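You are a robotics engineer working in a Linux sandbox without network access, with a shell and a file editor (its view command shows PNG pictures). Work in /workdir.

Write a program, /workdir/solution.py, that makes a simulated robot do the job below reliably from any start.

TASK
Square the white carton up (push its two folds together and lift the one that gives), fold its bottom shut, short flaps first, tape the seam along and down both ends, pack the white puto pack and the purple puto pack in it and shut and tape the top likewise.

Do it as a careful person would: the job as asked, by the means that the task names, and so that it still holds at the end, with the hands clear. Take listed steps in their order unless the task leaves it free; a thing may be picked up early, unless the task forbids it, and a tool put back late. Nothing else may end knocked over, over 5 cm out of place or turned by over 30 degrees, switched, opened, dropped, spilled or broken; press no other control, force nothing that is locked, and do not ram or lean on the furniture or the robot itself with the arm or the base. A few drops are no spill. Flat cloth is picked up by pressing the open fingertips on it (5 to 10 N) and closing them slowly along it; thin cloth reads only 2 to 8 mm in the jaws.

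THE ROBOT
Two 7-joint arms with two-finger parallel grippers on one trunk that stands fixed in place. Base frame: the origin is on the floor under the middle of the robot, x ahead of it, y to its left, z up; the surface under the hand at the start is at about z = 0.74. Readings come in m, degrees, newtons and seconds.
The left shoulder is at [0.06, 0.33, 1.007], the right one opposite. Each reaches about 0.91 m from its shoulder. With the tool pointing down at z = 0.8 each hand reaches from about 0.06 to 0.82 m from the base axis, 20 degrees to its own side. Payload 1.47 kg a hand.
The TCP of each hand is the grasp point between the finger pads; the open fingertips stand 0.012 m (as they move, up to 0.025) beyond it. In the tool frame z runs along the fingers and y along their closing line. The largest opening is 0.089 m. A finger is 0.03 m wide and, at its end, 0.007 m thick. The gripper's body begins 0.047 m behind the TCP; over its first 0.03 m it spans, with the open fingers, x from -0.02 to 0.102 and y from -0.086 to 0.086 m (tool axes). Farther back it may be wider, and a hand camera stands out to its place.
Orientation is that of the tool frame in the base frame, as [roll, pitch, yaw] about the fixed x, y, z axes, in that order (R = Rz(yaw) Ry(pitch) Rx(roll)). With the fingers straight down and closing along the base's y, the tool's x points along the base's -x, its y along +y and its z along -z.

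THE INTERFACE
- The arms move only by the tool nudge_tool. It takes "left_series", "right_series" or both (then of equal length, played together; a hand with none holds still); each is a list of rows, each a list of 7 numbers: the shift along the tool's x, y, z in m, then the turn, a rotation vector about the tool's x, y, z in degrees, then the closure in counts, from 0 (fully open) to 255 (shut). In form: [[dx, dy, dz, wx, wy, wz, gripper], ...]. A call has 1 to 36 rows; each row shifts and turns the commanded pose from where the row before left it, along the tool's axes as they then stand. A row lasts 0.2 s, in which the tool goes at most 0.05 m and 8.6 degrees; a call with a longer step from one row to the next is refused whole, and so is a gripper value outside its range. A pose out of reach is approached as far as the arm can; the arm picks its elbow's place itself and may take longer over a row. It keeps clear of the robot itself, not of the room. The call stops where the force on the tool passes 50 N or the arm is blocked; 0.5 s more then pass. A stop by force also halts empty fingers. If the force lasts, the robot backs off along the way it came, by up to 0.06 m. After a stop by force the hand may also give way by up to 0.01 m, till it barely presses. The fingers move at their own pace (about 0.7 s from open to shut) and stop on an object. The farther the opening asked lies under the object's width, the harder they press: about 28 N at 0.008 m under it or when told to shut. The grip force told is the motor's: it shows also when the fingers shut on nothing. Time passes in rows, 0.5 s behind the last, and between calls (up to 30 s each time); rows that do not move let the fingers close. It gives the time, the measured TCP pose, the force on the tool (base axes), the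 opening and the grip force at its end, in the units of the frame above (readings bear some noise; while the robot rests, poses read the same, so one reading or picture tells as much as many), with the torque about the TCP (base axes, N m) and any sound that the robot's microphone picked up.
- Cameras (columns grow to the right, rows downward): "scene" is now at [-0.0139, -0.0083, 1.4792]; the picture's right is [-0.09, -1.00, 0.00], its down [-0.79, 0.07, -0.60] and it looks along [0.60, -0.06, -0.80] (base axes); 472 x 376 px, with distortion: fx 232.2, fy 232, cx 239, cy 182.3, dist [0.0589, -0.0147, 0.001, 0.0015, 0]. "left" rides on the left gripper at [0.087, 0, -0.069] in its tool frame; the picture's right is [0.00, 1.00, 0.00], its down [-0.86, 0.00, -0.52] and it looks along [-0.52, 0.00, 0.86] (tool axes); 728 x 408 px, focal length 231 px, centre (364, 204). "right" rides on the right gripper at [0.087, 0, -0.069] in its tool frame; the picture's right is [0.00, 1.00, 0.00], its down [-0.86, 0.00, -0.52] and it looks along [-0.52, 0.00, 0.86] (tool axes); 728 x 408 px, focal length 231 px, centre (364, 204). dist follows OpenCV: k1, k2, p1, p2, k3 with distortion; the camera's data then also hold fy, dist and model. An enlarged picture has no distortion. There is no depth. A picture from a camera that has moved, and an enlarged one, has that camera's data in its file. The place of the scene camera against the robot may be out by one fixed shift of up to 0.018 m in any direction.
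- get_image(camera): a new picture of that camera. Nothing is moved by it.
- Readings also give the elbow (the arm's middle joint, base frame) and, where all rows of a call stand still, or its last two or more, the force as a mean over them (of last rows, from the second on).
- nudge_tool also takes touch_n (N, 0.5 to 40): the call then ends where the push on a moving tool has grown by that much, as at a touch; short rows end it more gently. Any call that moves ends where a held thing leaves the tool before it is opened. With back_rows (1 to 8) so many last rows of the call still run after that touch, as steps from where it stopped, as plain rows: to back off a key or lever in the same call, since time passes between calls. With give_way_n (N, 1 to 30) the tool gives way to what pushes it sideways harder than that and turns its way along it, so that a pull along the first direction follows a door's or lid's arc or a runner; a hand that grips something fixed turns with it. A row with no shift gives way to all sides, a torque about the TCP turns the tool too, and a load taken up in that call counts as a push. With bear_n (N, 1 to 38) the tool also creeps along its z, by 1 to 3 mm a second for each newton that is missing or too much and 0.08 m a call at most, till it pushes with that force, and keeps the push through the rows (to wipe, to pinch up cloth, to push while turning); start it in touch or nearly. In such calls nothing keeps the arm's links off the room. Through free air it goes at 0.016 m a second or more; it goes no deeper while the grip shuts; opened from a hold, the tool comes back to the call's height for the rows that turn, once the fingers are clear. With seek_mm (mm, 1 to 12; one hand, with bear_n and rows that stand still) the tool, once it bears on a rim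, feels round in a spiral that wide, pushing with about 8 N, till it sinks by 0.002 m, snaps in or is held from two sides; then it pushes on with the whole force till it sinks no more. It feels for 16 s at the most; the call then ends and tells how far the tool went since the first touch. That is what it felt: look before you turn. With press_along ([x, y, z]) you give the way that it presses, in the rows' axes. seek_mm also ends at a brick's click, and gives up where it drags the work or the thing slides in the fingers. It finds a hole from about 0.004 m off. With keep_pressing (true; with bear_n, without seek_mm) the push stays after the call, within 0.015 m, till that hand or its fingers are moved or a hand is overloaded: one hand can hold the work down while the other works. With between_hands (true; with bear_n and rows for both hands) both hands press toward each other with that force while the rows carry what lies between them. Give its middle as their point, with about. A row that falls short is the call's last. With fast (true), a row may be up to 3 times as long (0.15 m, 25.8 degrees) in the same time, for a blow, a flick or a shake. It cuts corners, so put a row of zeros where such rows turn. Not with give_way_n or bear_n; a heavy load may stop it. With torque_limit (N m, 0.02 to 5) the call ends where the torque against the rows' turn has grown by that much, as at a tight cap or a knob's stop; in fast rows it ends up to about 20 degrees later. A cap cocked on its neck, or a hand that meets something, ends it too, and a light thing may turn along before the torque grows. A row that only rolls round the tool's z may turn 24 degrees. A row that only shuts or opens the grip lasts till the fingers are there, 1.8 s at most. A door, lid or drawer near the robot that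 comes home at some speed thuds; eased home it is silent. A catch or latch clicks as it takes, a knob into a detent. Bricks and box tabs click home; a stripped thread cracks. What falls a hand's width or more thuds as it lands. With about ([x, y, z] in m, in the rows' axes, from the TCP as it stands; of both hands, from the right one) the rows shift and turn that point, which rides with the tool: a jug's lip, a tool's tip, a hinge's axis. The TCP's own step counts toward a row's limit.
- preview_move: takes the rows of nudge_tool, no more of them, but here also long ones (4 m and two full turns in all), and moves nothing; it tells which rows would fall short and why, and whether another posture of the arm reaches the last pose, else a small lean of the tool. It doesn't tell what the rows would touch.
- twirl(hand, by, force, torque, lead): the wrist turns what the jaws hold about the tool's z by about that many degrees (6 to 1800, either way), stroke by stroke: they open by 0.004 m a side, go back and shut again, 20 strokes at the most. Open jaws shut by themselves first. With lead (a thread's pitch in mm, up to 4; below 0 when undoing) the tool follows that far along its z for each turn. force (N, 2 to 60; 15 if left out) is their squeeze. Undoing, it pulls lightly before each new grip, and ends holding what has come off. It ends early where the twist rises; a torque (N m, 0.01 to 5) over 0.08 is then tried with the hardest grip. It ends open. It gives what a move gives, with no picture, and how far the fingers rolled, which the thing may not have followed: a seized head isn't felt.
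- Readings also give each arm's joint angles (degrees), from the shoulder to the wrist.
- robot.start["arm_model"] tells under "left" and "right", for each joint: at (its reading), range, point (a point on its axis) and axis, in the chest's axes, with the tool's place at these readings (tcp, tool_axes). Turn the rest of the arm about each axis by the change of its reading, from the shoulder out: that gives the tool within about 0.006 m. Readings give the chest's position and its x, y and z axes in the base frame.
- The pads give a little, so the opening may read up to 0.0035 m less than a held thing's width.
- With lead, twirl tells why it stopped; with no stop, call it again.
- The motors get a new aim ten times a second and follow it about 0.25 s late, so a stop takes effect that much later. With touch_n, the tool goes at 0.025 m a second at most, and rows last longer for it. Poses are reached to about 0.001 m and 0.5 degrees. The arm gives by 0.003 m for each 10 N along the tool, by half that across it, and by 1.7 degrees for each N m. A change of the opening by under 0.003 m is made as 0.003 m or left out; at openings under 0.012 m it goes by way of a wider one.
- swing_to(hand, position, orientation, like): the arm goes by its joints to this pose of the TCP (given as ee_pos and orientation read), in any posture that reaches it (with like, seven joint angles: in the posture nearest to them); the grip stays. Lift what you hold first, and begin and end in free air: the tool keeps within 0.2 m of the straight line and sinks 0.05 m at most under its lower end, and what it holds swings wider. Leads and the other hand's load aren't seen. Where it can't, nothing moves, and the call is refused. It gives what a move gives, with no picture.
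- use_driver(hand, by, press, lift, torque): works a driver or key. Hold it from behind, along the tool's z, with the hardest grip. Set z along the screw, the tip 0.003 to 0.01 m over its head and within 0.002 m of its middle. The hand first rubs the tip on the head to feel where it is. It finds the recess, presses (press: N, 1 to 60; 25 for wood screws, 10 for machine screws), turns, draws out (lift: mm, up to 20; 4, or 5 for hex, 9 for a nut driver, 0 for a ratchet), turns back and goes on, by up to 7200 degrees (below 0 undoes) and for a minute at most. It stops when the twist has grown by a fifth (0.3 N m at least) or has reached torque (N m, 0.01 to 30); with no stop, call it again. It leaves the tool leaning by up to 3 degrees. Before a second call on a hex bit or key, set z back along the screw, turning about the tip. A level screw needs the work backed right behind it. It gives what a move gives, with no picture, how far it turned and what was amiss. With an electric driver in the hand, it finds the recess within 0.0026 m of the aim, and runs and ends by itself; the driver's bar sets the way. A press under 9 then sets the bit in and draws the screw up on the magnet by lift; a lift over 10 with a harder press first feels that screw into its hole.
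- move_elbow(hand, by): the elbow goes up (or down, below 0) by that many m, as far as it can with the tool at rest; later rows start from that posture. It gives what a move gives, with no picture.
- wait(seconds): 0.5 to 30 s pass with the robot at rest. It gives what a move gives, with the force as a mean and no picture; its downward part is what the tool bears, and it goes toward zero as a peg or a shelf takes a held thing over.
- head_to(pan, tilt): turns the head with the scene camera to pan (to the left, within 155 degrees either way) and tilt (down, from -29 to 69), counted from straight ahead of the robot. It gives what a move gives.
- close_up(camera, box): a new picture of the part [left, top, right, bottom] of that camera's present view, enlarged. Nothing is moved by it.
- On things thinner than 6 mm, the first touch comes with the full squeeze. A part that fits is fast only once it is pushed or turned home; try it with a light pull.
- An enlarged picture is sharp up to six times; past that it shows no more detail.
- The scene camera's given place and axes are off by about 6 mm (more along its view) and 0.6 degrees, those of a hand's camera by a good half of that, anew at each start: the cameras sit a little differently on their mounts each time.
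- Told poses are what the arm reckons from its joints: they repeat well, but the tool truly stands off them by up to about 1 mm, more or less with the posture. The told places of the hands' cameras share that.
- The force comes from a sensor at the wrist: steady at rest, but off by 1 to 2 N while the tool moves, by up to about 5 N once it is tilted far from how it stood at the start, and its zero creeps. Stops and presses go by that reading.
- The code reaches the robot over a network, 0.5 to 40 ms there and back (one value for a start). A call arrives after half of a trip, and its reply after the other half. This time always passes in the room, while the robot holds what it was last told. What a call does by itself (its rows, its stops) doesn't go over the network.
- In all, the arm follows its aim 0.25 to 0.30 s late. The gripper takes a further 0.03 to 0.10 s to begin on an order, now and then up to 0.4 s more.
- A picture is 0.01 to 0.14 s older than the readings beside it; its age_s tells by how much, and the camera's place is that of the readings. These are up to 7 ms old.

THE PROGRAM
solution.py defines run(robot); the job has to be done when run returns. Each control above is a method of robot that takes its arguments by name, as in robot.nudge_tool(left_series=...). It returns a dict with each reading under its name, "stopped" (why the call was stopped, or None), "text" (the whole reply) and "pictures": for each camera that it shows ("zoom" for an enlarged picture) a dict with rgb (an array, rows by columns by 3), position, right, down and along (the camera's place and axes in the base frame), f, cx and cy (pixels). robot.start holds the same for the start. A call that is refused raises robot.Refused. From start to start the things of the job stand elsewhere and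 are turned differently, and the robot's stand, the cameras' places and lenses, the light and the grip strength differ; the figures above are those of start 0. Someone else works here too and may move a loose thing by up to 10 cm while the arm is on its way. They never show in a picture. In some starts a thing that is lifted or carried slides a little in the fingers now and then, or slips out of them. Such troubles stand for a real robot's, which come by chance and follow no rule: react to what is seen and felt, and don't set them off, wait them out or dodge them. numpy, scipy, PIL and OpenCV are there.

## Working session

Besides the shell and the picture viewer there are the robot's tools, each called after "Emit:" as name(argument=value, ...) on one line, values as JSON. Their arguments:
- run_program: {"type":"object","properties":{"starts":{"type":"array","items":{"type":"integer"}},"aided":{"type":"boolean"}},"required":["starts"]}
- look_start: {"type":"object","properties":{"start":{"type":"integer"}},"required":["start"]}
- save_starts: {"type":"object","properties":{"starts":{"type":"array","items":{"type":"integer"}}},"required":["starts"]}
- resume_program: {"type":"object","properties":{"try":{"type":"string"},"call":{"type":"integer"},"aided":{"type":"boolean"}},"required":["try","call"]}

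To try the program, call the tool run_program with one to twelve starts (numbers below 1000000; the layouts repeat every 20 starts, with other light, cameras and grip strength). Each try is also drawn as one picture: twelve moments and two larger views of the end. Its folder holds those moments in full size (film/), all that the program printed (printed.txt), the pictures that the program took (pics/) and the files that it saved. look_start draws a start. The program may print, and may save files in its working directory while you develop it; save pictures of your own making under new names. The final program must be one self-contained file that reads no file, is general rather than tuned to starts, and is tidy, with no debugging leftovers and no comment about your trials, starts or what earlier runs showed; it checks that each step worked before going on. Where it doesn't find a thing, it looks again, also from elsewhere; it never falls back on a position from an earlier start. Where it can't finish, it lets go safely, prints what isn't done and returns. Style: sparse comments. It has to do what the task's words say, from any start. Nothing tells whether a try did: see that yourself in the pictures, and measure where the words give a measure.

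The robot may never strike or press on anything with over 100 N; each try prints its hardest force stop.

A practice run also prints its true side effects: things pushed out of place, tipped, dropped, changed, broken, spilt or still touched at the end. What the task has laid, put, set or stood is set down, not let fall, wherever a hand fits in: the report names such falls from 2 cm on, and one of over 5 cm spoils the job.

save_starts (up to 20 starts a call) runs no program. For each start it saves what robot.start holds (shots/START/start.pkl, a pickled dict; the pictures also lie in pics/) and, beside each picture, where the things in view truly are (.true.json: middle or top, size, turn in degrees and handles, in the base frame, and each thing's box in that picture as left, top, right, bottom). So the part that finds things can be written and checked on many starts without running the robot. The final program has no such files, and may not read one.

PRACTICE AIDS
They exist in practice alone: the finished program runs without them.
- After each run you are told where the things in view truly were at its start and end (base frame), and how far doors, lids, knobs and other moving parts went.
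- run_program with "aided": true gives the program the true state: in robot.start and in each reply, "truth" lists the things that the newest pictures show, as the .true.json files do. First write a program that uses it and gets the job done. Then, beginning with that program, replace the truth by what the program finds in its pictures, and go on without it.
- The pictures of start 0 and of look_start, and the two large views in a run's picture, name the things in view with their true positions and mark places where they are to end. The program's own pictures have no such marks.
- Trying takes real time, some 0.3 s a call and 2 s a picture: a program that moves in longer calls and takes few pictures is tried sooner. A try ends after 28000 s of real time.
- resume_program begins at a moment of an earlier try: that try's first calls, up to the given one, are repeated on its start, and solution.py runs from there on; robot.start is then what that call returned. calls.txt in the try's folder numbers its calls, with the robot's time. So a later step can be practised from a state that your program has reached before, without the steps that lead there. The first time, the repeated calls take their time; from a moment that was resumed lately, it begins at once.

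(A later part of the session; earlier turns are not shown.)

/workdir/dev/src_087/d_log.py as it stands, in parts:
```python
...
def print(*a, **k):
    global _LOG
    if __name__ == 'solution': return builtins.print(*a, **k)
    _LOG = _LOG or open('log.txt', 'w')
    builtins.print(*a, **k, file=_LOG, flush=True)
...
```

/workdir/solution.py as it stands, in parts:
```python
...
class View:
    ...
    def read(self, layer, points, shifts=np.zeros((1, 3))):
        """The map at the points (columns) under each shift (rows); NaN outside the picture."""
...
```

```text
truly, at the end (base frame, m): white carton middle [0.578, -0.161, 0.791], turned -90.0 degrees; red tape gun middle [0.619, -0.571, 0.769], turned -6.0 degrees; white carton left top flap middle [0.502, -0.087, 0.838], turned to 90.0 degrees (shut 90.0, open 0.0); white carton left wall middle [0.502, -0.049, 0.791], turned to 89.9 degrees (shut 90.0, open 0.0); white carton back top flap middle [0.463, -0.16, 0.841], turned to 90.1 degrees (shut 90.0, open 0.0); white carton front top flap middle [0.54, -0.161, 0.841], turned to 90.3 degrees (shut 90.0, open 0.0); white carton back wall middle [0.425, -0.16, 0.791], turned to 90.1 degrees (shut 90.0, open 0.0); white carton right wall middle [0.5, -0.272, 0.791], turned to 89.9 degrees (shut 90.0, open 0.0); white carton right top flap middle [0.501, -0.234, 0.838], turned to 90.0 degrees (shut 90.0, open 0.0)
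truly, parts that move: white carton back bottom flap turns from 90 (shut) to 0 (open) degrees: 0 at the start, 0 to 90.3 on the way, 90 at the end; white carton back wall turns from 90 (shut) to 0 (open) degrees: 178 at the start, 45.1 to 178 on the way, 90.1 at the end; white carton front bottom flap turns from 90 (shut) to 0 (open) degrees: 0 at the start, 0 to 90.3 on the way, 90 at the end; white carton back top flap turns from 90 (shut) to 0 (open) degrees: 0 at the start, -2.8 to 90.3 on the way, 90.1 at the end; white carton left bottom flap turns from 90 (shut) to 0 (open) degrees: 0 at the start, 0 to 116.7 on the way, 89.7 at the end; white carton left wall turns from 90 (shut) to 0 (open) degrees: 2 at the start, 2 to 134.9 on the way, 89.9 at the end; white carton front top flap turns from 90 (shut) to 0 (open) degrees: 0 at the start, -1.3 to 90.3 on the way, 90.3 at the end; white carton left top flap turns from 90 (shut) to 0 (open) degrees: 0 at the start, 0 to 114.8 on the way, 90 at the end
The carton is squared, packed, shut and taped.

start 130: the program ran to its end; ended at 829 s after 486 calls; force stops 0; side effects: none; picture: runs/092_start130/film.png
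truly, at the start (base frame, m): white carton middle [0.562, -0.033, 0.741], turned -106.0 degrees; white puto pack middle [0.542, 0.16, 0.762], turned 176.0 degrees; white carton inside top [0.519, -0.02, 0.818], turned -106.0 degrees; purple puto pack middle [0.613, 0.264, 0.762], turned 13.0 degrees; white carton back bottom flap middle [0.436, -0.152, 0.75], turned to 0.0 degrees (shut 90.0, open 0.0); white carton back wall middle [0.52, -0.177, 0.75], turned to 178.0 degrees (shut 90.0, open 0.0); white carton front bottom flap middle [0.478, -0.008, 0.741], turned to 0.0 degrees (shut 90.0, open 0.0); white carton back top flap middle [0.605, -0.201, 0.75], turned to 0.0 degrees (shut 90.0, open 0.0); white carton left bottom flap middle [0.491, 0.024, 0.748], turned to 0.0 degrees (shut 90.0, open 0.0); white carton left wall middle [0.572, 0.001, 0.748], turned to 2.0 degrees (shut 90.0, open 0.0); white carton front top flap middle [0.647, -0.057, 0.741], turned to 0.0 degrees (shut 90.0, open 0.0); white carton left top flap middle [0.653, -0.023, 0.748], turned to 0.0 degrees (shut 90.0, open 0.0); red tape gun middle [0.547, -0.409, 0.769], turned -3.0 degrees
truly, at the end (base frame, m): white carton middle [0.579, -0.161, 0.791], turned -90.0 degrees; white carton right top flap middle [0.503, -0.234, 0.838], turned to 90.0 degrees (shut 90.0, open 0.0); red tape gun middle [0.548, -0.407, 0.769], turned -3.0 degrees; white carton right wall middle [0.502, -0.272, 0.791], turned to 89.9 degrees (shut 90.0, open 0.0); white carton left top flap middle [0.503, -0.087, 0.838], turned to 90.0 degrees (shut 90.0, open 0.0); white carton left wall middle [0.503, -0.049, 0.791], turned to 89.9 degrees (shut 90.0, open 0.0); white carton front top flap middle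 [0.541, -0.16, 0.841], turned to 90.3 degrees (shut 90.0, open 0.0); white carton back top flap middle [0.464, -0.16, 0.841], turned to 90.1 degrees (shut 90.0, open 0.0); white carton back wall middle [0.426, -0.16, 0.791], turned to 90.1 degrees (shut 90.0, open 0.0)
truly, parts that move: white carton back bottom flap turns from 90 (shut) to 0 (open) degrees: 0 at the start, -1.3 to 90.3 on the way, 90 at the end; white carton back wall turns from 90 (shut) to 0 (open) degrees: 178 at the start, 45.1 to 178 on the way, 90.1 at the end; white carton front bottom flap turns from 90 (shut) to 0 (open) degrees: 0 at the start, 0 to 90.3 on the way, 90 at the end; white carton back top flap turns from 90 (shut) to 0 (open) degrees: 0 at the start, -3.2 to 90.3 on the way, 90.1 at the end; white carton left bottom flap turns from 90 (shut) to 0 (open) degrees: 0 at the start, 0 to 118.3 on the way, 89.7 at the end; white carton left wall turns from 90 (shut) to 0 (open) degrees: 2 at the start, 2 to 134.9 on the way, 89.9 at the end; white carton front top flap turns from 90 (shut) to 0 (open) degrees: 0 at the start, -1.5 to 90.3 on the way, 90.3 at the end; white carton left top flap turns from 90 (shut) to 0 (open) degrees: 0 at the start, 0 to 114.9 on the way, 90 at the end
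The carton is squared, packed, shut and taped.

start 131: the program ran to its end; ended at 843 s after 489 calls; force stops 0; side effects: none; picture: runs/092_start131/film.png
truly, at the start (base frame, m): white carton middle [0.395, -0.126, 0.741], turned -111.0 degrees; white puto pack middle [0.432, 0.076, 0.762], turned 158.0 degrees; white carton inside top [0.353, -0.11, 0.818], turned -111.0 degrees; purple puto pack middle [0.459, 0.221, 0.762], turned 163.0 degrees; white carton left top flap middle [0.486, -0.124, 0.748], turned to 0.0 degrees (shut 90.0, open 0.0); white carton left wall middle [0.407, -0.094, 0.748], turned to 2.0 degrees (shut 90.0, open 0.0); white carton front top flap middle [0.477, -0.158, 0.741], turned to 0.0 degrees (shut 90.0, open 0.0); white carton back top flap middle [0.423, -0.298, 0.75], turned to 0.0 degrees (shut 90.0, open 0.0); white carton back wall middle [0.341, -0.266, 0.75], turned to 178.0 degrees (shut 90.0, open 0.0); white carton left bottom flap middle [0.329, -0.063, 0.748], turned to 0.0 degrees (shut 90.0, open 0.0); white carton front bottom flap middle [0.313, -0.095, 0.741], turned to 0.0 degrees (shut 90.0, open 0.0); white carton back bottom flap middle [0.259, -0.234, 0.75], turned to 0.0 degrees (shut 90.0, open 0.0); carton leaflet middle [0.712, -0.129, 0.873], turned -74.0 degrees; steamer cloth middle [0.722, 0.315, 0.767], its own corners [[0.644, 0.368, 0.743], [0.611, 0.264, 0.742], [0.756, 0.244, 0.74], [0.75, 0.453, 0.787]], 25% lying open
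truly, at the end (base frame, m): white carton middle [0.49, -0.158, 0.791], turned -90.0 degrees; red tape gun middle [0.492, -0.548, 0.769], turned 19.0 degrees; white carton left top flap middle [0.413, -0.085, 0.838], turned to 89.9 degrees (shut 90.0, open 0.0); white carton left wall middle [0.413, -0.047, 0.791], turned to 89.8 degrees (shut 90.0, open 0.0); white carton back top flap middle [0.375, -0.159, 0.841], turned to 90.1 degrees (shut 90.0, open 0.0); white carton front top flap middle [0.452, -0.158, 0.841], turned to 90.3 degrees (shut 90.0, open 0.0); white carton right top flap middle [0.413, -0.232, 0.838], turned to 90.0 degrees (shut 90.0, open 0.0); white carton right wall middle [0.413, -0.27, 0.791], turned to 89.8 degrees (shut 90.0, open 0.0); white carton back wall middle [0.337, -0.158, 0.791], turned to 90.2 degrees (shut 90.0, open 0.0)
truly, parts that move: white carton left top flap turns from 90 (shut) to 0 (open) degrees: 0 at the start, 0 to 113.3 on the way, 89.9 at the end; white carton left wall turns from 90 (shut) to 0 (open) degrees: 2 at the start, 2 to 134.8 on the way, 89.8 at the end; white carton front top flap turns from 90 (shut) to 0 (open) degrees: 0 at the start, -1.5 to 90.3 on the way, 90.3 at the end; white carton back top flap turns from 90 (shut) to 0 (open) degrees: 0 at the start, -3 to 90.3 on the way, 90.1 at the end; white carton back wall turns from 90 (shut) to 0 (open) degrees: 178 at the start, 45.2 to 178 on the way, 90.2 at the end; white carton left bottom flap turns from 90 (shut) to 0 (open) degrees: 0 at the start, 0 to 114 on the way, 89.7 at the end; white carton front bottom flap turns from 90 (shut) to 0 (open) degrees: 0 at the start, 0 to 90.3 on the way, 90 at the end; white carton back bottom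 flap turns from 90 (shut) to 0 (open) degrees: 0 at the start, 0 to 90.3 on the way, 90 at the end
The carton is squared, packed, shut and taped.

start 132: the program ran to its end; ended at 839 s after 494 calls; force stops 0; side effects: none; picture: runs/092_start132/film.png
truly, at the start (base frame, m): white carton middle [0.404, -0.139, 0.741], turned -100.0 degrees; white puto pack middle [0.425, 0.05, 0.762], turned -3.0 degrees; white carton inside top [0.36, -0.131, 0.818], turned -100.0 degrees; purple puto pack middle [0.471, 0.225, 0.762], turned 129.0 degrees; white carton front top flap middle [0.49, -0.154, 0.741], turned to 0.0 degrees (shut 90.0, open 0.0); white carton left top flap middle [0.493, -0.119, 0.748], turned to 0.0 degrees (shut 90.0, open 0.0); white carton back top flap middle [0.464, -0.302, 0.75], turned to 0.0 degrees (shut 90.0, open 0.0); white carton left wall middle [0.41, -0.104, 0.748], turned to 2.0 degrees (shut 90.0, open 0.0); carton leaflet middle [0.71, -0.187, 0.873], turned -92.0 degrees; white carton back wall middle [0.377, -0.286, 0.75], turned to 178.0 degrees (shut 90.0, open 0.0); white carton left bottom flap middle [0.327, -0.089, 0.748], turned to 0.0 degrees (shut 90.0, open 0.0); white carton front bottom flap middle [0.317, -0.123, 0.741], turned to 0.0 degrees (shut 90.0, open 0.0); white carton back bottom flap middle [0.291, -0.271, 0.75], turned to 0.0 degrees (shut 90.0, open 0.0); red tape gun middle [0.504, -0.55, 0.769], turned 29.0 degrees
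truly, at the end (base frame, m): white carton middle [0.487, -0.159, 0.791], turned -90.0 degrees; red tape gun middle [0.506, -0.549, 0.769], turned 28.0 degrees; white carton left top flap middle [0.411, -0.086, 0.838], turned to 89.9 degrees (shut 90.0, open 0.0); white carton left wall middle [0.411, -0.048, 0.791], turned to 89.8 degrees (shut 90.0, open 0.0); white carton back top flap middle [0.372, -0.159, 0.841], turned to 90.1 degrees (shut 90.0, open 0.0); white carton front top flap middle [0.449, -0.159, 0.841], turned to 90.3 degrees (shut 90.0, open 0.0); white carton right top flap middle [0.411, -0.233, 0.838], turned to 89.9 degrees (shut 90.0, open 0.0); white carton right wall middle [0.41, -0.271, 0.791], turned to 89.8 degrees (shut 90.0, open 0.0); white carton back wall middle [0.334, -0.159, 0.791], turned to 90.2 degrees (shut 90.0, open 0.0)
truly, parts that move: white carton front top flap turns from 90 (shut) to 0 (open) degrees: 0 at the start, -1.6 to 90.3 on the way, 90.3 at the end; white carton left top flap turns from 90 (shut) to 0 (open) degrees: 0 at the start, 0 to 113.4 on the way, 89.9 at the end; white carton back top flap turns from 90 (shut) to 0 (open) degrees: 0 at the start, -3.2 to 90.3 on the way, 90.1 at the end; white carton left wall turns from 90 (shut) to 0 (open) degrees: 2 at the start, 2 to 134.7 on the way, 89.8 at the end; white carton back wall turns from 90 (shut) to 0 (open) degrees: 178 at the start, 45.3 to 178 on the way, 90.2 at the end; white carton left bottom flap turns from 90 (shut) to 0 (open) degrees: 0 at the start, 0 to 116.5 on the way, 89.7 at the end; white carton front bottom flap turns from 90 (shut) to 0 (open) degrees: 0 at the start, 0 to 90.3 on the way, 90 at the end; white carton back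 bottom flap turns from 90 (shut) to 0 (open) degrees: 0 at the start, 0 to 90.3 on the way, 90 at the end
The carton is squared, packed, shut and taped.

start 133: the program ran to its end; ended at 846 s after 487 calls; force stops 0; side effects: none; picture: runs/092_start133/film.png
truly, at the start (base frame, m): white carton middle [0.435, -0.069, 0.741], turned -117.0 degrees; white puto pack middle [0.494, 0.134, 0.762], turned -14.0 degrees; white carton inside top [0.395, -0.049, 0.818], turned -117.0 degrees; purple puto pack middle [0.536, 0.291, 0.762], turned -27.0 degrees; white carton left wall middle [0.451, -0.038, 0.748], turned to 2.0 degrees (shut 90.0, open 0.0); white carton left top flap middle [0.526, -0.075, 0.748], turned to 0.0 degrees (shut 90.0, open 0.0); white carton front top flap middle [0.514, -0.108, 0.741], turned to 0.0 degrees (shut 90.0, open 0.0); white carton back wall middle [0.368, -0.203, 0.75], turned to 178.0 degrees (shut 90.0, open 0.0); white carton back top flap middle [0.447, -0.242, 0.75], turned to 0.0 degrees (shut 90.0, open 0.0); white carton left bottom flap middle [0.375, 0.0, 0.748], turned to 0.0 degrees (shut 90.0, open 0.0); white carton front bottom flap middle [0.356, -0.03, 0.741], turned to 0.0 degrees (shut 90.0, open 0.0); white carton back bottom flap middle [0.289, -0.164, 0.75], turned to 0.0 degrees (shut 90.0, open 0.0); red tape gun middle [0.497, -0.4, 0.769], turned 14.0 degrees; carton leaflet middle [0.823, -0.116, 0.873], turned -105.0 degrees
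truly, at the end (base frame, m): white carton middle [0.489, -0.161, 0.791], turned -90.0 degrees; white carton right top flap middle [0.412, -0.235, 0.838], turned to 89.9 degrees (shut 90.0, open 0.0); red tape gun middle [0.499, -0.398, 0.769], turned 14.0 degrees; white carton right wall middle [0.412, -0.273, 0.791], turned to 89.9 degrees (shut 90.0, open 0.0); white carton left top flap middle [0.412, -0.088, 0.838], turned to 89.9 degrees (shut 90.0, open 0.0); white carton front top flap middle [0.451, -0.161, 0.841], turned to 90.2 degrees (shut 90.0, open 0.0); white carton left wall middle [0.412, -0.05, 0.791], turned to 89.9 degrees (shut 90.0, open 0.0); white carton back top flap middle [0.373, -0.161, 0.841], turned to 90.1 degrees (shut 90.0, open 0.0); white carton back wall middle [0.335, -0.161, 0.791], turned to 90.1 degrees (shut 90.0, open 0.0)
truly, parts that move: white carton left wall turns from 90 (shut) to 0 (open) degrees: 2 at the start, 2 to 134.8 on the way, 89.9 at the end; white carton left top flap turns from 90 (shut) to 0 (open) degrees: 0 at the start, 0 to 114.2 on the way, 89.9 at the end; white carton front top flap turns from 90 (shut) to 0 (open) degrees: 0 at the start, -1.8 to 90.3 on the way, 90.2 at the end; white carton back wall turns from 90 (shut) to 0 (open) degrees: 178 at the start, 45.2 to 178 on the way, 90.1 at the end; white carton back top flap turns from 90 (shut) to 0 (open) degrees: 0 at the start, -3 to 90.3 on the way, 90.1 at the end; white carton left bottom flap turns from 90 (shut) to 0 (open) degrees: 0 at the start, 0 to 119.7 on the way, 89.7 at the end; white carton front bottom flap turns from 90 (shut) to 0 (open) degrees: 0 at the start, 0 to 90.3 on the way, 90 at the end; white carton back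 bottom flap turns from 90 (shut) to 0 (open) degrees: 0 at the start, 0 to 90.3 on the way, 90 at the end
The carton is squared, packed, shut and taped.

start 134: the program ran to its end; ended at 868 s after 497 calls; force stops 0; side effects: none; picture: runs/092_start134/film.png
truly, at the start (base frame, m): white puto pack middle [0.502, -0.014, 0.762], turned -31.0 degrees; white carton inside top [0.319, -0.3, 0.818], turned -16.0 degrees; purple puto pack middle [0.389, 0.118, 0.762], turned -1.0 degrees; white carton back bottom flap middle [0.451, -0.383, 0.75], turned to 0.0 degrees (shut 90.0, open 0.0); white carton back wall middle [0.476, -0.299, 0.75], turned to 178.0 degrees (shut 90.0, open 0.0); white carton front bottom flap middle [0.307, -0.341, 0.741], turned to 0.0 degrees (shut 90.0, open 0.0); white carton left bottom flap middle [0.275, -0.328, 0.748], turned to 0.0 degrees (shut 90.0, open 0.0); white carton left wall middle [0.298, -0.247, 0.748], turned to 2.0 degrees (shut 90.0, open 0.0); white carton back top flap middle [0.5, -0.214, 0.75], turned to 0.0 degrees (shut 90.0, open 0.0); white carton front top flap middle [0.356, -0.173, 0.741], turned to 0.0 degrees (shut 90.0, open 0.0); white carton left top flap middle [0.322, -0.166, 0.748], turned to 0.0 degrees (shut 90.0, open 0.0); red tape gun middle [0.384, -0.612, 0.769], turned 16.0 degrees
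truly, at the end (base frame, m): white carton middle [0.49, -0.16, 0.791], turned -90.0 degrees; red tape gun middle [0.382, -0.613, 0.769], turned 13.0 degrees; white carton left top flap middle [0.413, -0.087, 0.838], turned to 89.9 degrees (shut 90.0, open 0.0); white carton left wall middle [0.413, -0.049, 0.791], turned to 89.9 degrees (shut 90.0, open 0.0); white carton back top flap middle [0.375, -0.16, 0.841], turned to 90.1 degrees (shut 90.0, open 0.0); white carton front top flap middle [0.452, -0.16, 0.841], turned to 90.2 degrees (shut 90.0, open 0.0); white carton back wall middle [0.337, -0.16, 0.791], turned to 90.1 degrees (shut 90.0, open 0.0); white carton right top flap middle [0.413, -0.234, 0.838], turned to 89.9 degrees (shut 90.0, open 0.0); white carton right wall middle [0.413, -0.272, 0.791], turned to 89.9 degrees (shut 90.0, open 0.0)
truly, parts that move: white carton back bottom flap turns from 90 (shut) to 0 (open) degrees: 0 at the start, 0 to 90.3 on the way, 90 at the end; white carton back wall turns from 90 (shut) to 0 (open) degrees: 178 at the start, 45 to 178 on the way, 90.1 at the end; white carton front bottom flap turns from 90 (shut) to 0 (open) degrees: 0 at the start, 0 to 90.3 on the way, 90 at the end; white carton left bottom flap turns from 90 (shut) to 0 (open) degrees: 0 at the start, 0 to 114 on the way, 89.7 at the end; white carton left wall turns from 90 (shut) to 0 (open) degrees: 2 at the start, 2 to 135 on the way, 89.9 at the end; white carton back top flap turns from 90 (shut) to 0 (open) degrees: 0 at the start, -3 to 90.3 on the way, 90.1 at the end; white carton front top flap turns from 90 (shut) to 0 (open) degrees: 0 at the start, -1.4 to 90.3 on the way, 90.2 at the end; white carton left top flap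 turns from 90 (shut) to 0 (open) degrees: 0 at the start, 0 to 113.2 on the way, 89.9 at the end
The carton is squared, packed, shut and taped.

start 135: the program ran to its end; ended at 846 s after 499 calls; force stops 0; side effects: none; picture: runs/092_start135/film.png
truly, at the start (base frame, m): white puto pack middle [0.562, 0.101, 0.762], turned 3.0 degrees; white carton inside top [0.551, -0.07, 0.818], turned -99.0 degrees; purple puto pack middle [0.616, 0.253, 0.762], turned 173.0 degrees; white carton back bottom flap middle [0.485, -0.211, 0.75], turned to 0.0 degrees (shut 90.0, open 0.0); white carton back wall middle [0.571, -0.225, 0.75], turned to 178.0 degrees (shut 90.0, open 0.0); white carton front bottom flap middle [0.508, -0.063, 0.741], turned to 0.0 degrees (shut 90.0, open 0.0); white carton left bottom flap middle [0.517, -0.029, 0.748], turned to 0.0 degrees (shut 90.0, open 0.0); white carton left wall middle [0.6, -0.042, 0.748], turned to 2.0 degrees (shut 90.0, open 0.0); white carton back top flap middle [0.658, -0.238, 0.75], turned to 0.0 degrees (shut 90.0, open 0.0); white carton front top flap middle [0.682, -0.09, 0.741], turned to 0.0 degrees (shut 90.0, open 0.0); white carton left top flap middle [0.684, -0.055, 0.748], turned to 0.0 degrees (shut 90.0, open 0.0); red tape gun middle [0.598, -0.514, 0.769], turned 25.0 degrees
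truly, at the end (base frame, m): white carton middle [0.58, -0.162, 0.791], turned -90.0 degrees; red tape gun middle [0.598, -0.515, 0.769], turned 24.0 degrees; white carton left top flap middle [0.503, -0.088, 0.838], turned to 90.0 degrees (shut 90.0, open 0.0); white carton left wall middle [0.503, -0.05, 0.791], turned to 89.9 degrees (shut 90.0, open 0.0); white carton back top flap middle [0.465, -0.162, 0.841], turned to 90.1 degrees (shut 90.0, open 0.0); white carton front top flap middle [0.542, -0.162, 0.841], turned to 90.3 degrees (shut 90.0, open 0.0); white carton right top flap middle [0.503, -0.235, 0.838], turned to 90.0 degrees (shut 90.0, open 0.0); white carton right wall middle [0.503, -0.273, 0.791], turned to 89.9 degrees (shut 90.0, open 0.0); white carton back wall middle [0.427, -0.162, 0.791], turned to 90.1 degrees (shut 90.0, open 0.0)
truly, parts that move: white carton back bottom flap turns from 90 (shut) to 0 (open) degrees: 0 at the start, 0 to 90.3 on the way, 90 at the end; white carton back wall turns from 90 (shut) to 0 (open) degrees: 178 at the start, 45.1 to 178 on the way, 90.1 at the end; white carton front bottom flap turns from 90 (shut) to 0 (open) degrees: 0 at the start, 0 to 90.3 on the way, 90 at the end; white carton left bottom flap turns from 90 (shut) to 0 (open) degrees: 0 at the start, 0 to 113.3 on the way, 89.7 at the end; white carton left wall turns from 90 (shut) to 0 (open) degrees: 2 at the start, 2 to 134.9 on the way, 89.9 at the end; white carton back top flap turns from 90 (shut) to 0 (open) degrees: 0 at the start, -2.6 to 90.3 on the way, 90.1 at the end; white carton front top flap turns from 90 (shut) to 0 (open) degrees: 0 at the start, -1.5 to 90.3 on the way, 90.3 at the end; white carton left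 top flap turns from 90 (shut) to 0 (open) degrees: 0 at the start, 0 to 113.4 on the way, 90 at the end
The carton is squared, packed, shut and taped.

start 136: the program ran to its end; ended at 848 s after 496 calls; force stops 0; side effects: none; picture: runs/092_start136/film.png
truly, at the start (base frame, m): white carton middle [0.516, -0.065, 0.741], turned -90.0 degrees; white puto pack middle [0.546, 0.12, 0.762], turned -2.0 degrees; white carton inside top [0.471, -0.065, 0.818], turned -90.0 degrees; purple puto pack middle [0.489, 0.246, 0.762], turned -7.0 degrees; white carton front bottom flap middle [0.428, -0.065, 0.741], turned to 0.0 degrees (shut 90.0, open 0.0); white carton left bottom flap middle [0.431, -0.03, 0.748], turned to 0.0 degrees (shut 90.0, open 0.0); white carton back bottom flap middle [0.428, -0.215, 0.75], turned to 0.0 degrees (shut 90.0, open 0.0); white carton left wall middle [0.516, -0.03, 0.748], turned to 2.0 degrees (shut 90.0, open 0.0); white carton back wall middle [0.516, -0.215, 0.75], turned to 178.0 degrees (shut 90.0, open 0.0); white carton left top flap middle [0.601, -0.03, 0.748], turned to 0.0 degrees (shut 90.0, open 0.0); white carton front top flap middle [0.604, -0.065, 0.741], turned to 0.0 degrees (shut 90.0, open 0.0); white carton back top flap middle [0.604, -0.215, 0.75], turned to 0.0 degrees (shut 90.0, open 0.0)
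truly, at the end (base frame, m): white carton middle [0.571, -0.161, 0.791], turned -90.0 degrees; red tape gun middle [0.54, -0.466, 0.769], turned 10.0 degrees; white carton left top flap middle [0.494, -0.088, 0.838], turned to 90.0 degrees (shut 90.0, open 0.0); white carton right top flap middle [0.494, -0.235, 0.838], turned to 90.0 degrees (shut 90.0, open 0.0); white carton left wall middle [0.494, -0.05, 0.791], turned to 89.9 degrees (shut 90.0, open 0.0); white carton right wall middle [0.494, -0.273, 0.791], turned to 89.9 degrees (shut 90.0, open 0.0); white carton back top flap middle [0.456, -0.161, 0.841], turned to 90.1 degrees (shut 90.0, open 0.0); white carton front top flap middle [0.533, -0.161, 0.841], turned to 90.3 degrees (shut 90.0, open 0.0); white carton back wall middle [0.418, -0.161, 0.791], turned to 90.1 degrees (shut 90.0, open 0.0)
truly, parts that move: white carton front bottom flap turns from 90 (shut) to 0 (open) degrees: 0 at the start, 0 to 90.3 on the way, 90 at the end; white carton left bottom flap turns from 90 (shut) to 0 (open) degrees: 0 at the start, 0 to 117.7 on the way, 89.7 at the end; white carton back bottom flap turns from 90 (shut) to 0 (open) degrees: 0 at the start, 0 to 90.3 on the way, 90 at the end; white carton left wall turns from 90 (shut) to 0 (open) degrees: 2 at the start, 2 to 134.9 on the way, 89.9 at the end; white carton back wall turns from 90 (shut) to 0 (open) degrees: 178 at the start, 45.1 to 178 on the way, 90.1 at the end; white carton left top flap turns from 90 (shut) to 0 (open) degrees: 0 at the start, 0 to 112.3 on the way, 90 at the end; white carton front top flap turns from 90 (shut) to 0 (open) degrees: 0 at the start, -1.6 to 90.3 on the way, 90.3 at the end; white carton back top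 flap turns from 90 (shut) to 0 (open) degrees: 0 at the start, -3.4 to 90.3 on the way, 90.1 at the end
The carton is squared, packed, shut and taped.

start 137: the program ran to its end; ended at 858 s after 504 calls; force stops 0; side effects: none; picture: runs/092_start137/film.png
truly, at the start (base frame, m): white carton middle [0.531, -0.178, 0.741], turned -102.0 degrees; white puto pack middle [0.492, 0.011, 0.762], turned -5.0 degrees; white carton inside top [0.487, -0.169, 0.818], turned -102.0 degrees; purple puto pack middle [0.455, 0.165, 0.762], turned -60.0 degrees; white carton back bottom flap middle [0.414, -0.307, 0.75], turned to 0.0 degrees (shut 90.0, open 0.0); white carton front bottom flap middle [0.445, -0.16, 0.741], turned to 0.0 degrees (shut 90.0, open 0.0); white carton left bottom flap middle [0.455, -0.126, 0.748], turned to 0.0 degrees (shut 90.0, open 0.0); white carton back wall middle [0.501, -0.325, 0.75], turned to 178.0 degrees (shut 90.0, open 0.0); white carton left wall middle [0.538, -0.143, 0.748], turned to 2.0 degrees (shut 90.0, open 0.0); white carton back top flap middle [0.587, -0.342, 0.75], turned to 0.0 degrees (shut 90.0, open 0.0); white carton front top flap middle [0.617, -0.196, 0.741], turned to 0.0 degrees (shut 90.0, open 0.0); white carton left top flap middle [0.621, -0.16, 0.748], turned to 0.0 degrees (shut 90.0, open 0.0); red tape gun middle [0.487, -0.536, 0.769], turned 18.0 degrees
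truly, at the end (base frame, m): white carton middle [0.574, -0.161, 0.791], turned -90.0 degrees; red tape gun middle [0.488, -0.538, 0.769], turned 18.0 degrees; white carton left top flap middle [0.497, -0.088, 0.838], turned to 89.9 degrees (shut 90.0, open 0.0); white carton left wall middle [0.497, -0.05, 0.791], turned to 89.8 degrees (shut 90.0, open 0.0); white carton front top flap middle [0.536, -0.161, 0.841], turned to 90.3 degrees (shut 90.0, open 0.0); white carton back top flap middle [0.459, -0.161, 0.841], turned to 90.1 degrees (shut 90.0, open 0.0); white carton right top flap middle [0.498, -0.235, 0.838], turned to 89.9 degrees (shut 90.0, open 0.0); white carton right wall middle [0.498, -0.273, 0.791], turned to 89.8 degrees (shut 90.0, open 0.0); white carton back wall middle [0.421, -0.162, 0.791], turned to 90.2 degrees (shut 90.0, open 0.0)
truly, parts that move: white carton back bottom flap turns from 90 (shut) to 0 (open) degrees: 0 at the start, 0 to 90.3 on the way, 90 at the end; white carton front bottom flap turns from 90 (shut) to 0 (open) degrees: 0 at the start, 0 to 90.3 on the way, 90 at the end; white carton left bottom flap turns from 90 (shut) to 0 (open) degrees: 0 at the start, 0 to 108.2 on the way, 89.7 at the end; white carton back wall turns from 90 (shut) to 0 (open) degrees: 178 at the start, 45.2 to 178 on the way, 90.2 at the end; white carton left wall turns from 90 (shut) to 0 (open) degrees: 2 at the start, 2 to 134.8 on the way, 89.8 at the end; white carton back top flap turns from 90 (shut) to 0 (open) degrees: 0 at the start, -3.2 to 90.3 on the way, 90.1 at the end; white carton front top flap turns from 90 (shut) to 0 (open) degrees: 0 at the start, -1.9 to 90.3 on the way, 90.3 at the end; white carton left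 top flap turns from 90 (shut) to 0 (open) degrees: 0 at the start, 0 to 114.1 on the way, 89.9 at the end
set the white pack aside: a finger came down on the white pack
The carton is squared, packed, shut and taped.
```

```bash
cd /workdir; cmp solution.py dev/final_091.py && cmp solution.py runs/092_start137/solution.py && echo "solution.py is the tried build"; grep -nE "open\(|pickle|truth|imwrite|\.save\(|np\.load" solution.py; grep -n "print(" solution.py; python3 dev/proof.py 092
```

```text
solution.py is the tried build
1458:                print(f"backing off: {why}")
1467:                print(f"{name}: {why}")
1501:            print(f"Not done: {name} ({why}), nor the steps after it.")
1503:    print("The carton is squared, packed, shut and taped.")
```

View /workdir/dev/m.png

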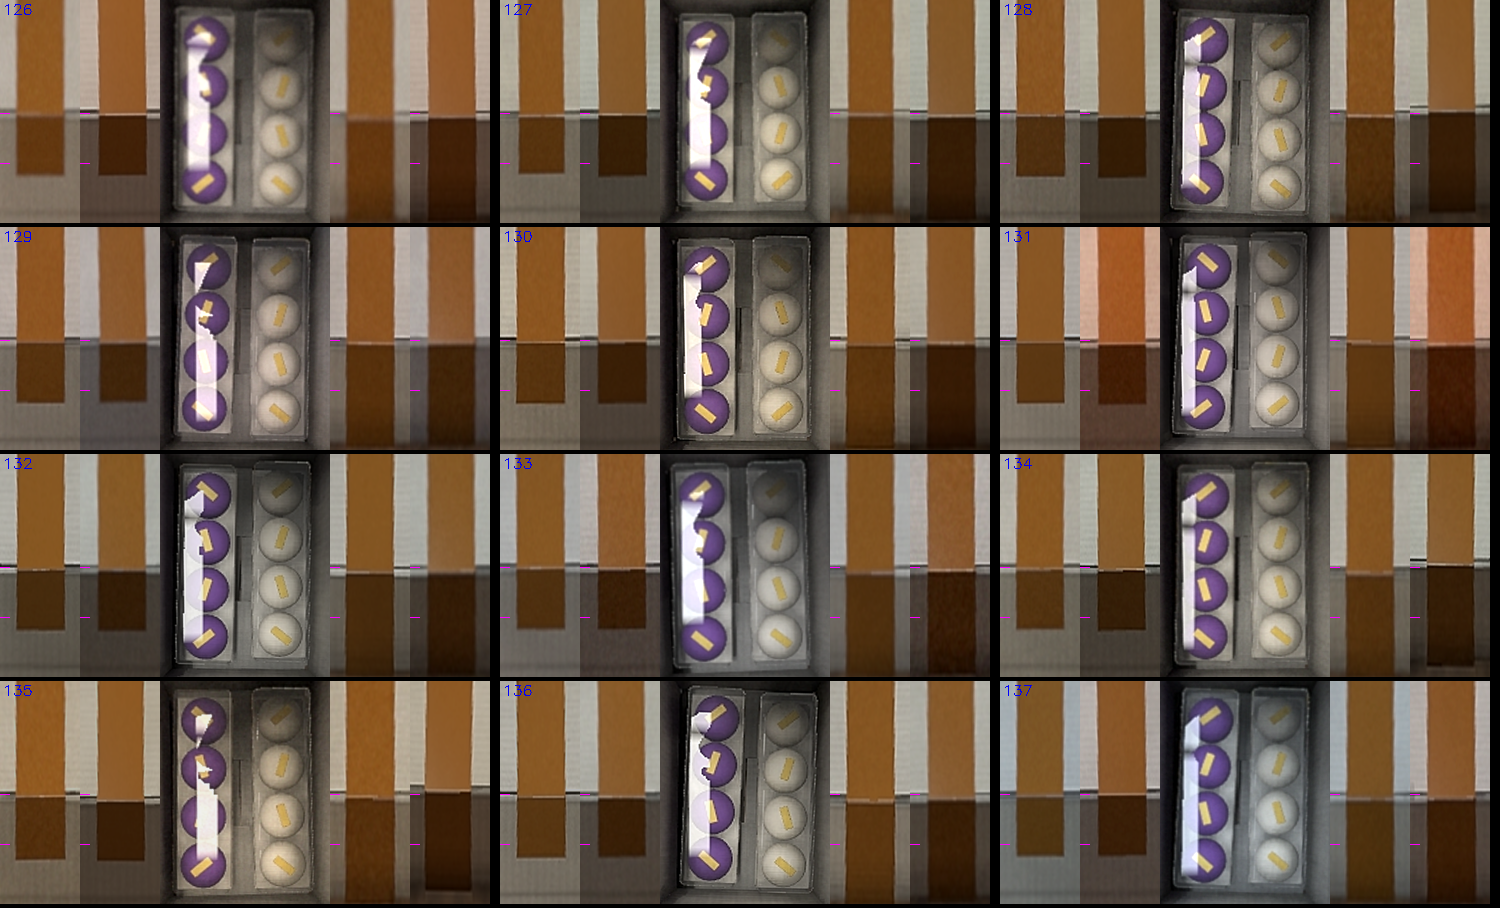

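```bash
cd /workdir && cmp solution.py dev/final_091.py && echo identical && python3 -c "import ast;ast.parse(open('solution.py').read());print('parses')" && wc -l solution.py && grep -nE "open\(|pickle|imread|imwrite|np\.load|np\.save|truth" solution.py | head
```

```text
identical
parses
1503 solution.py
```

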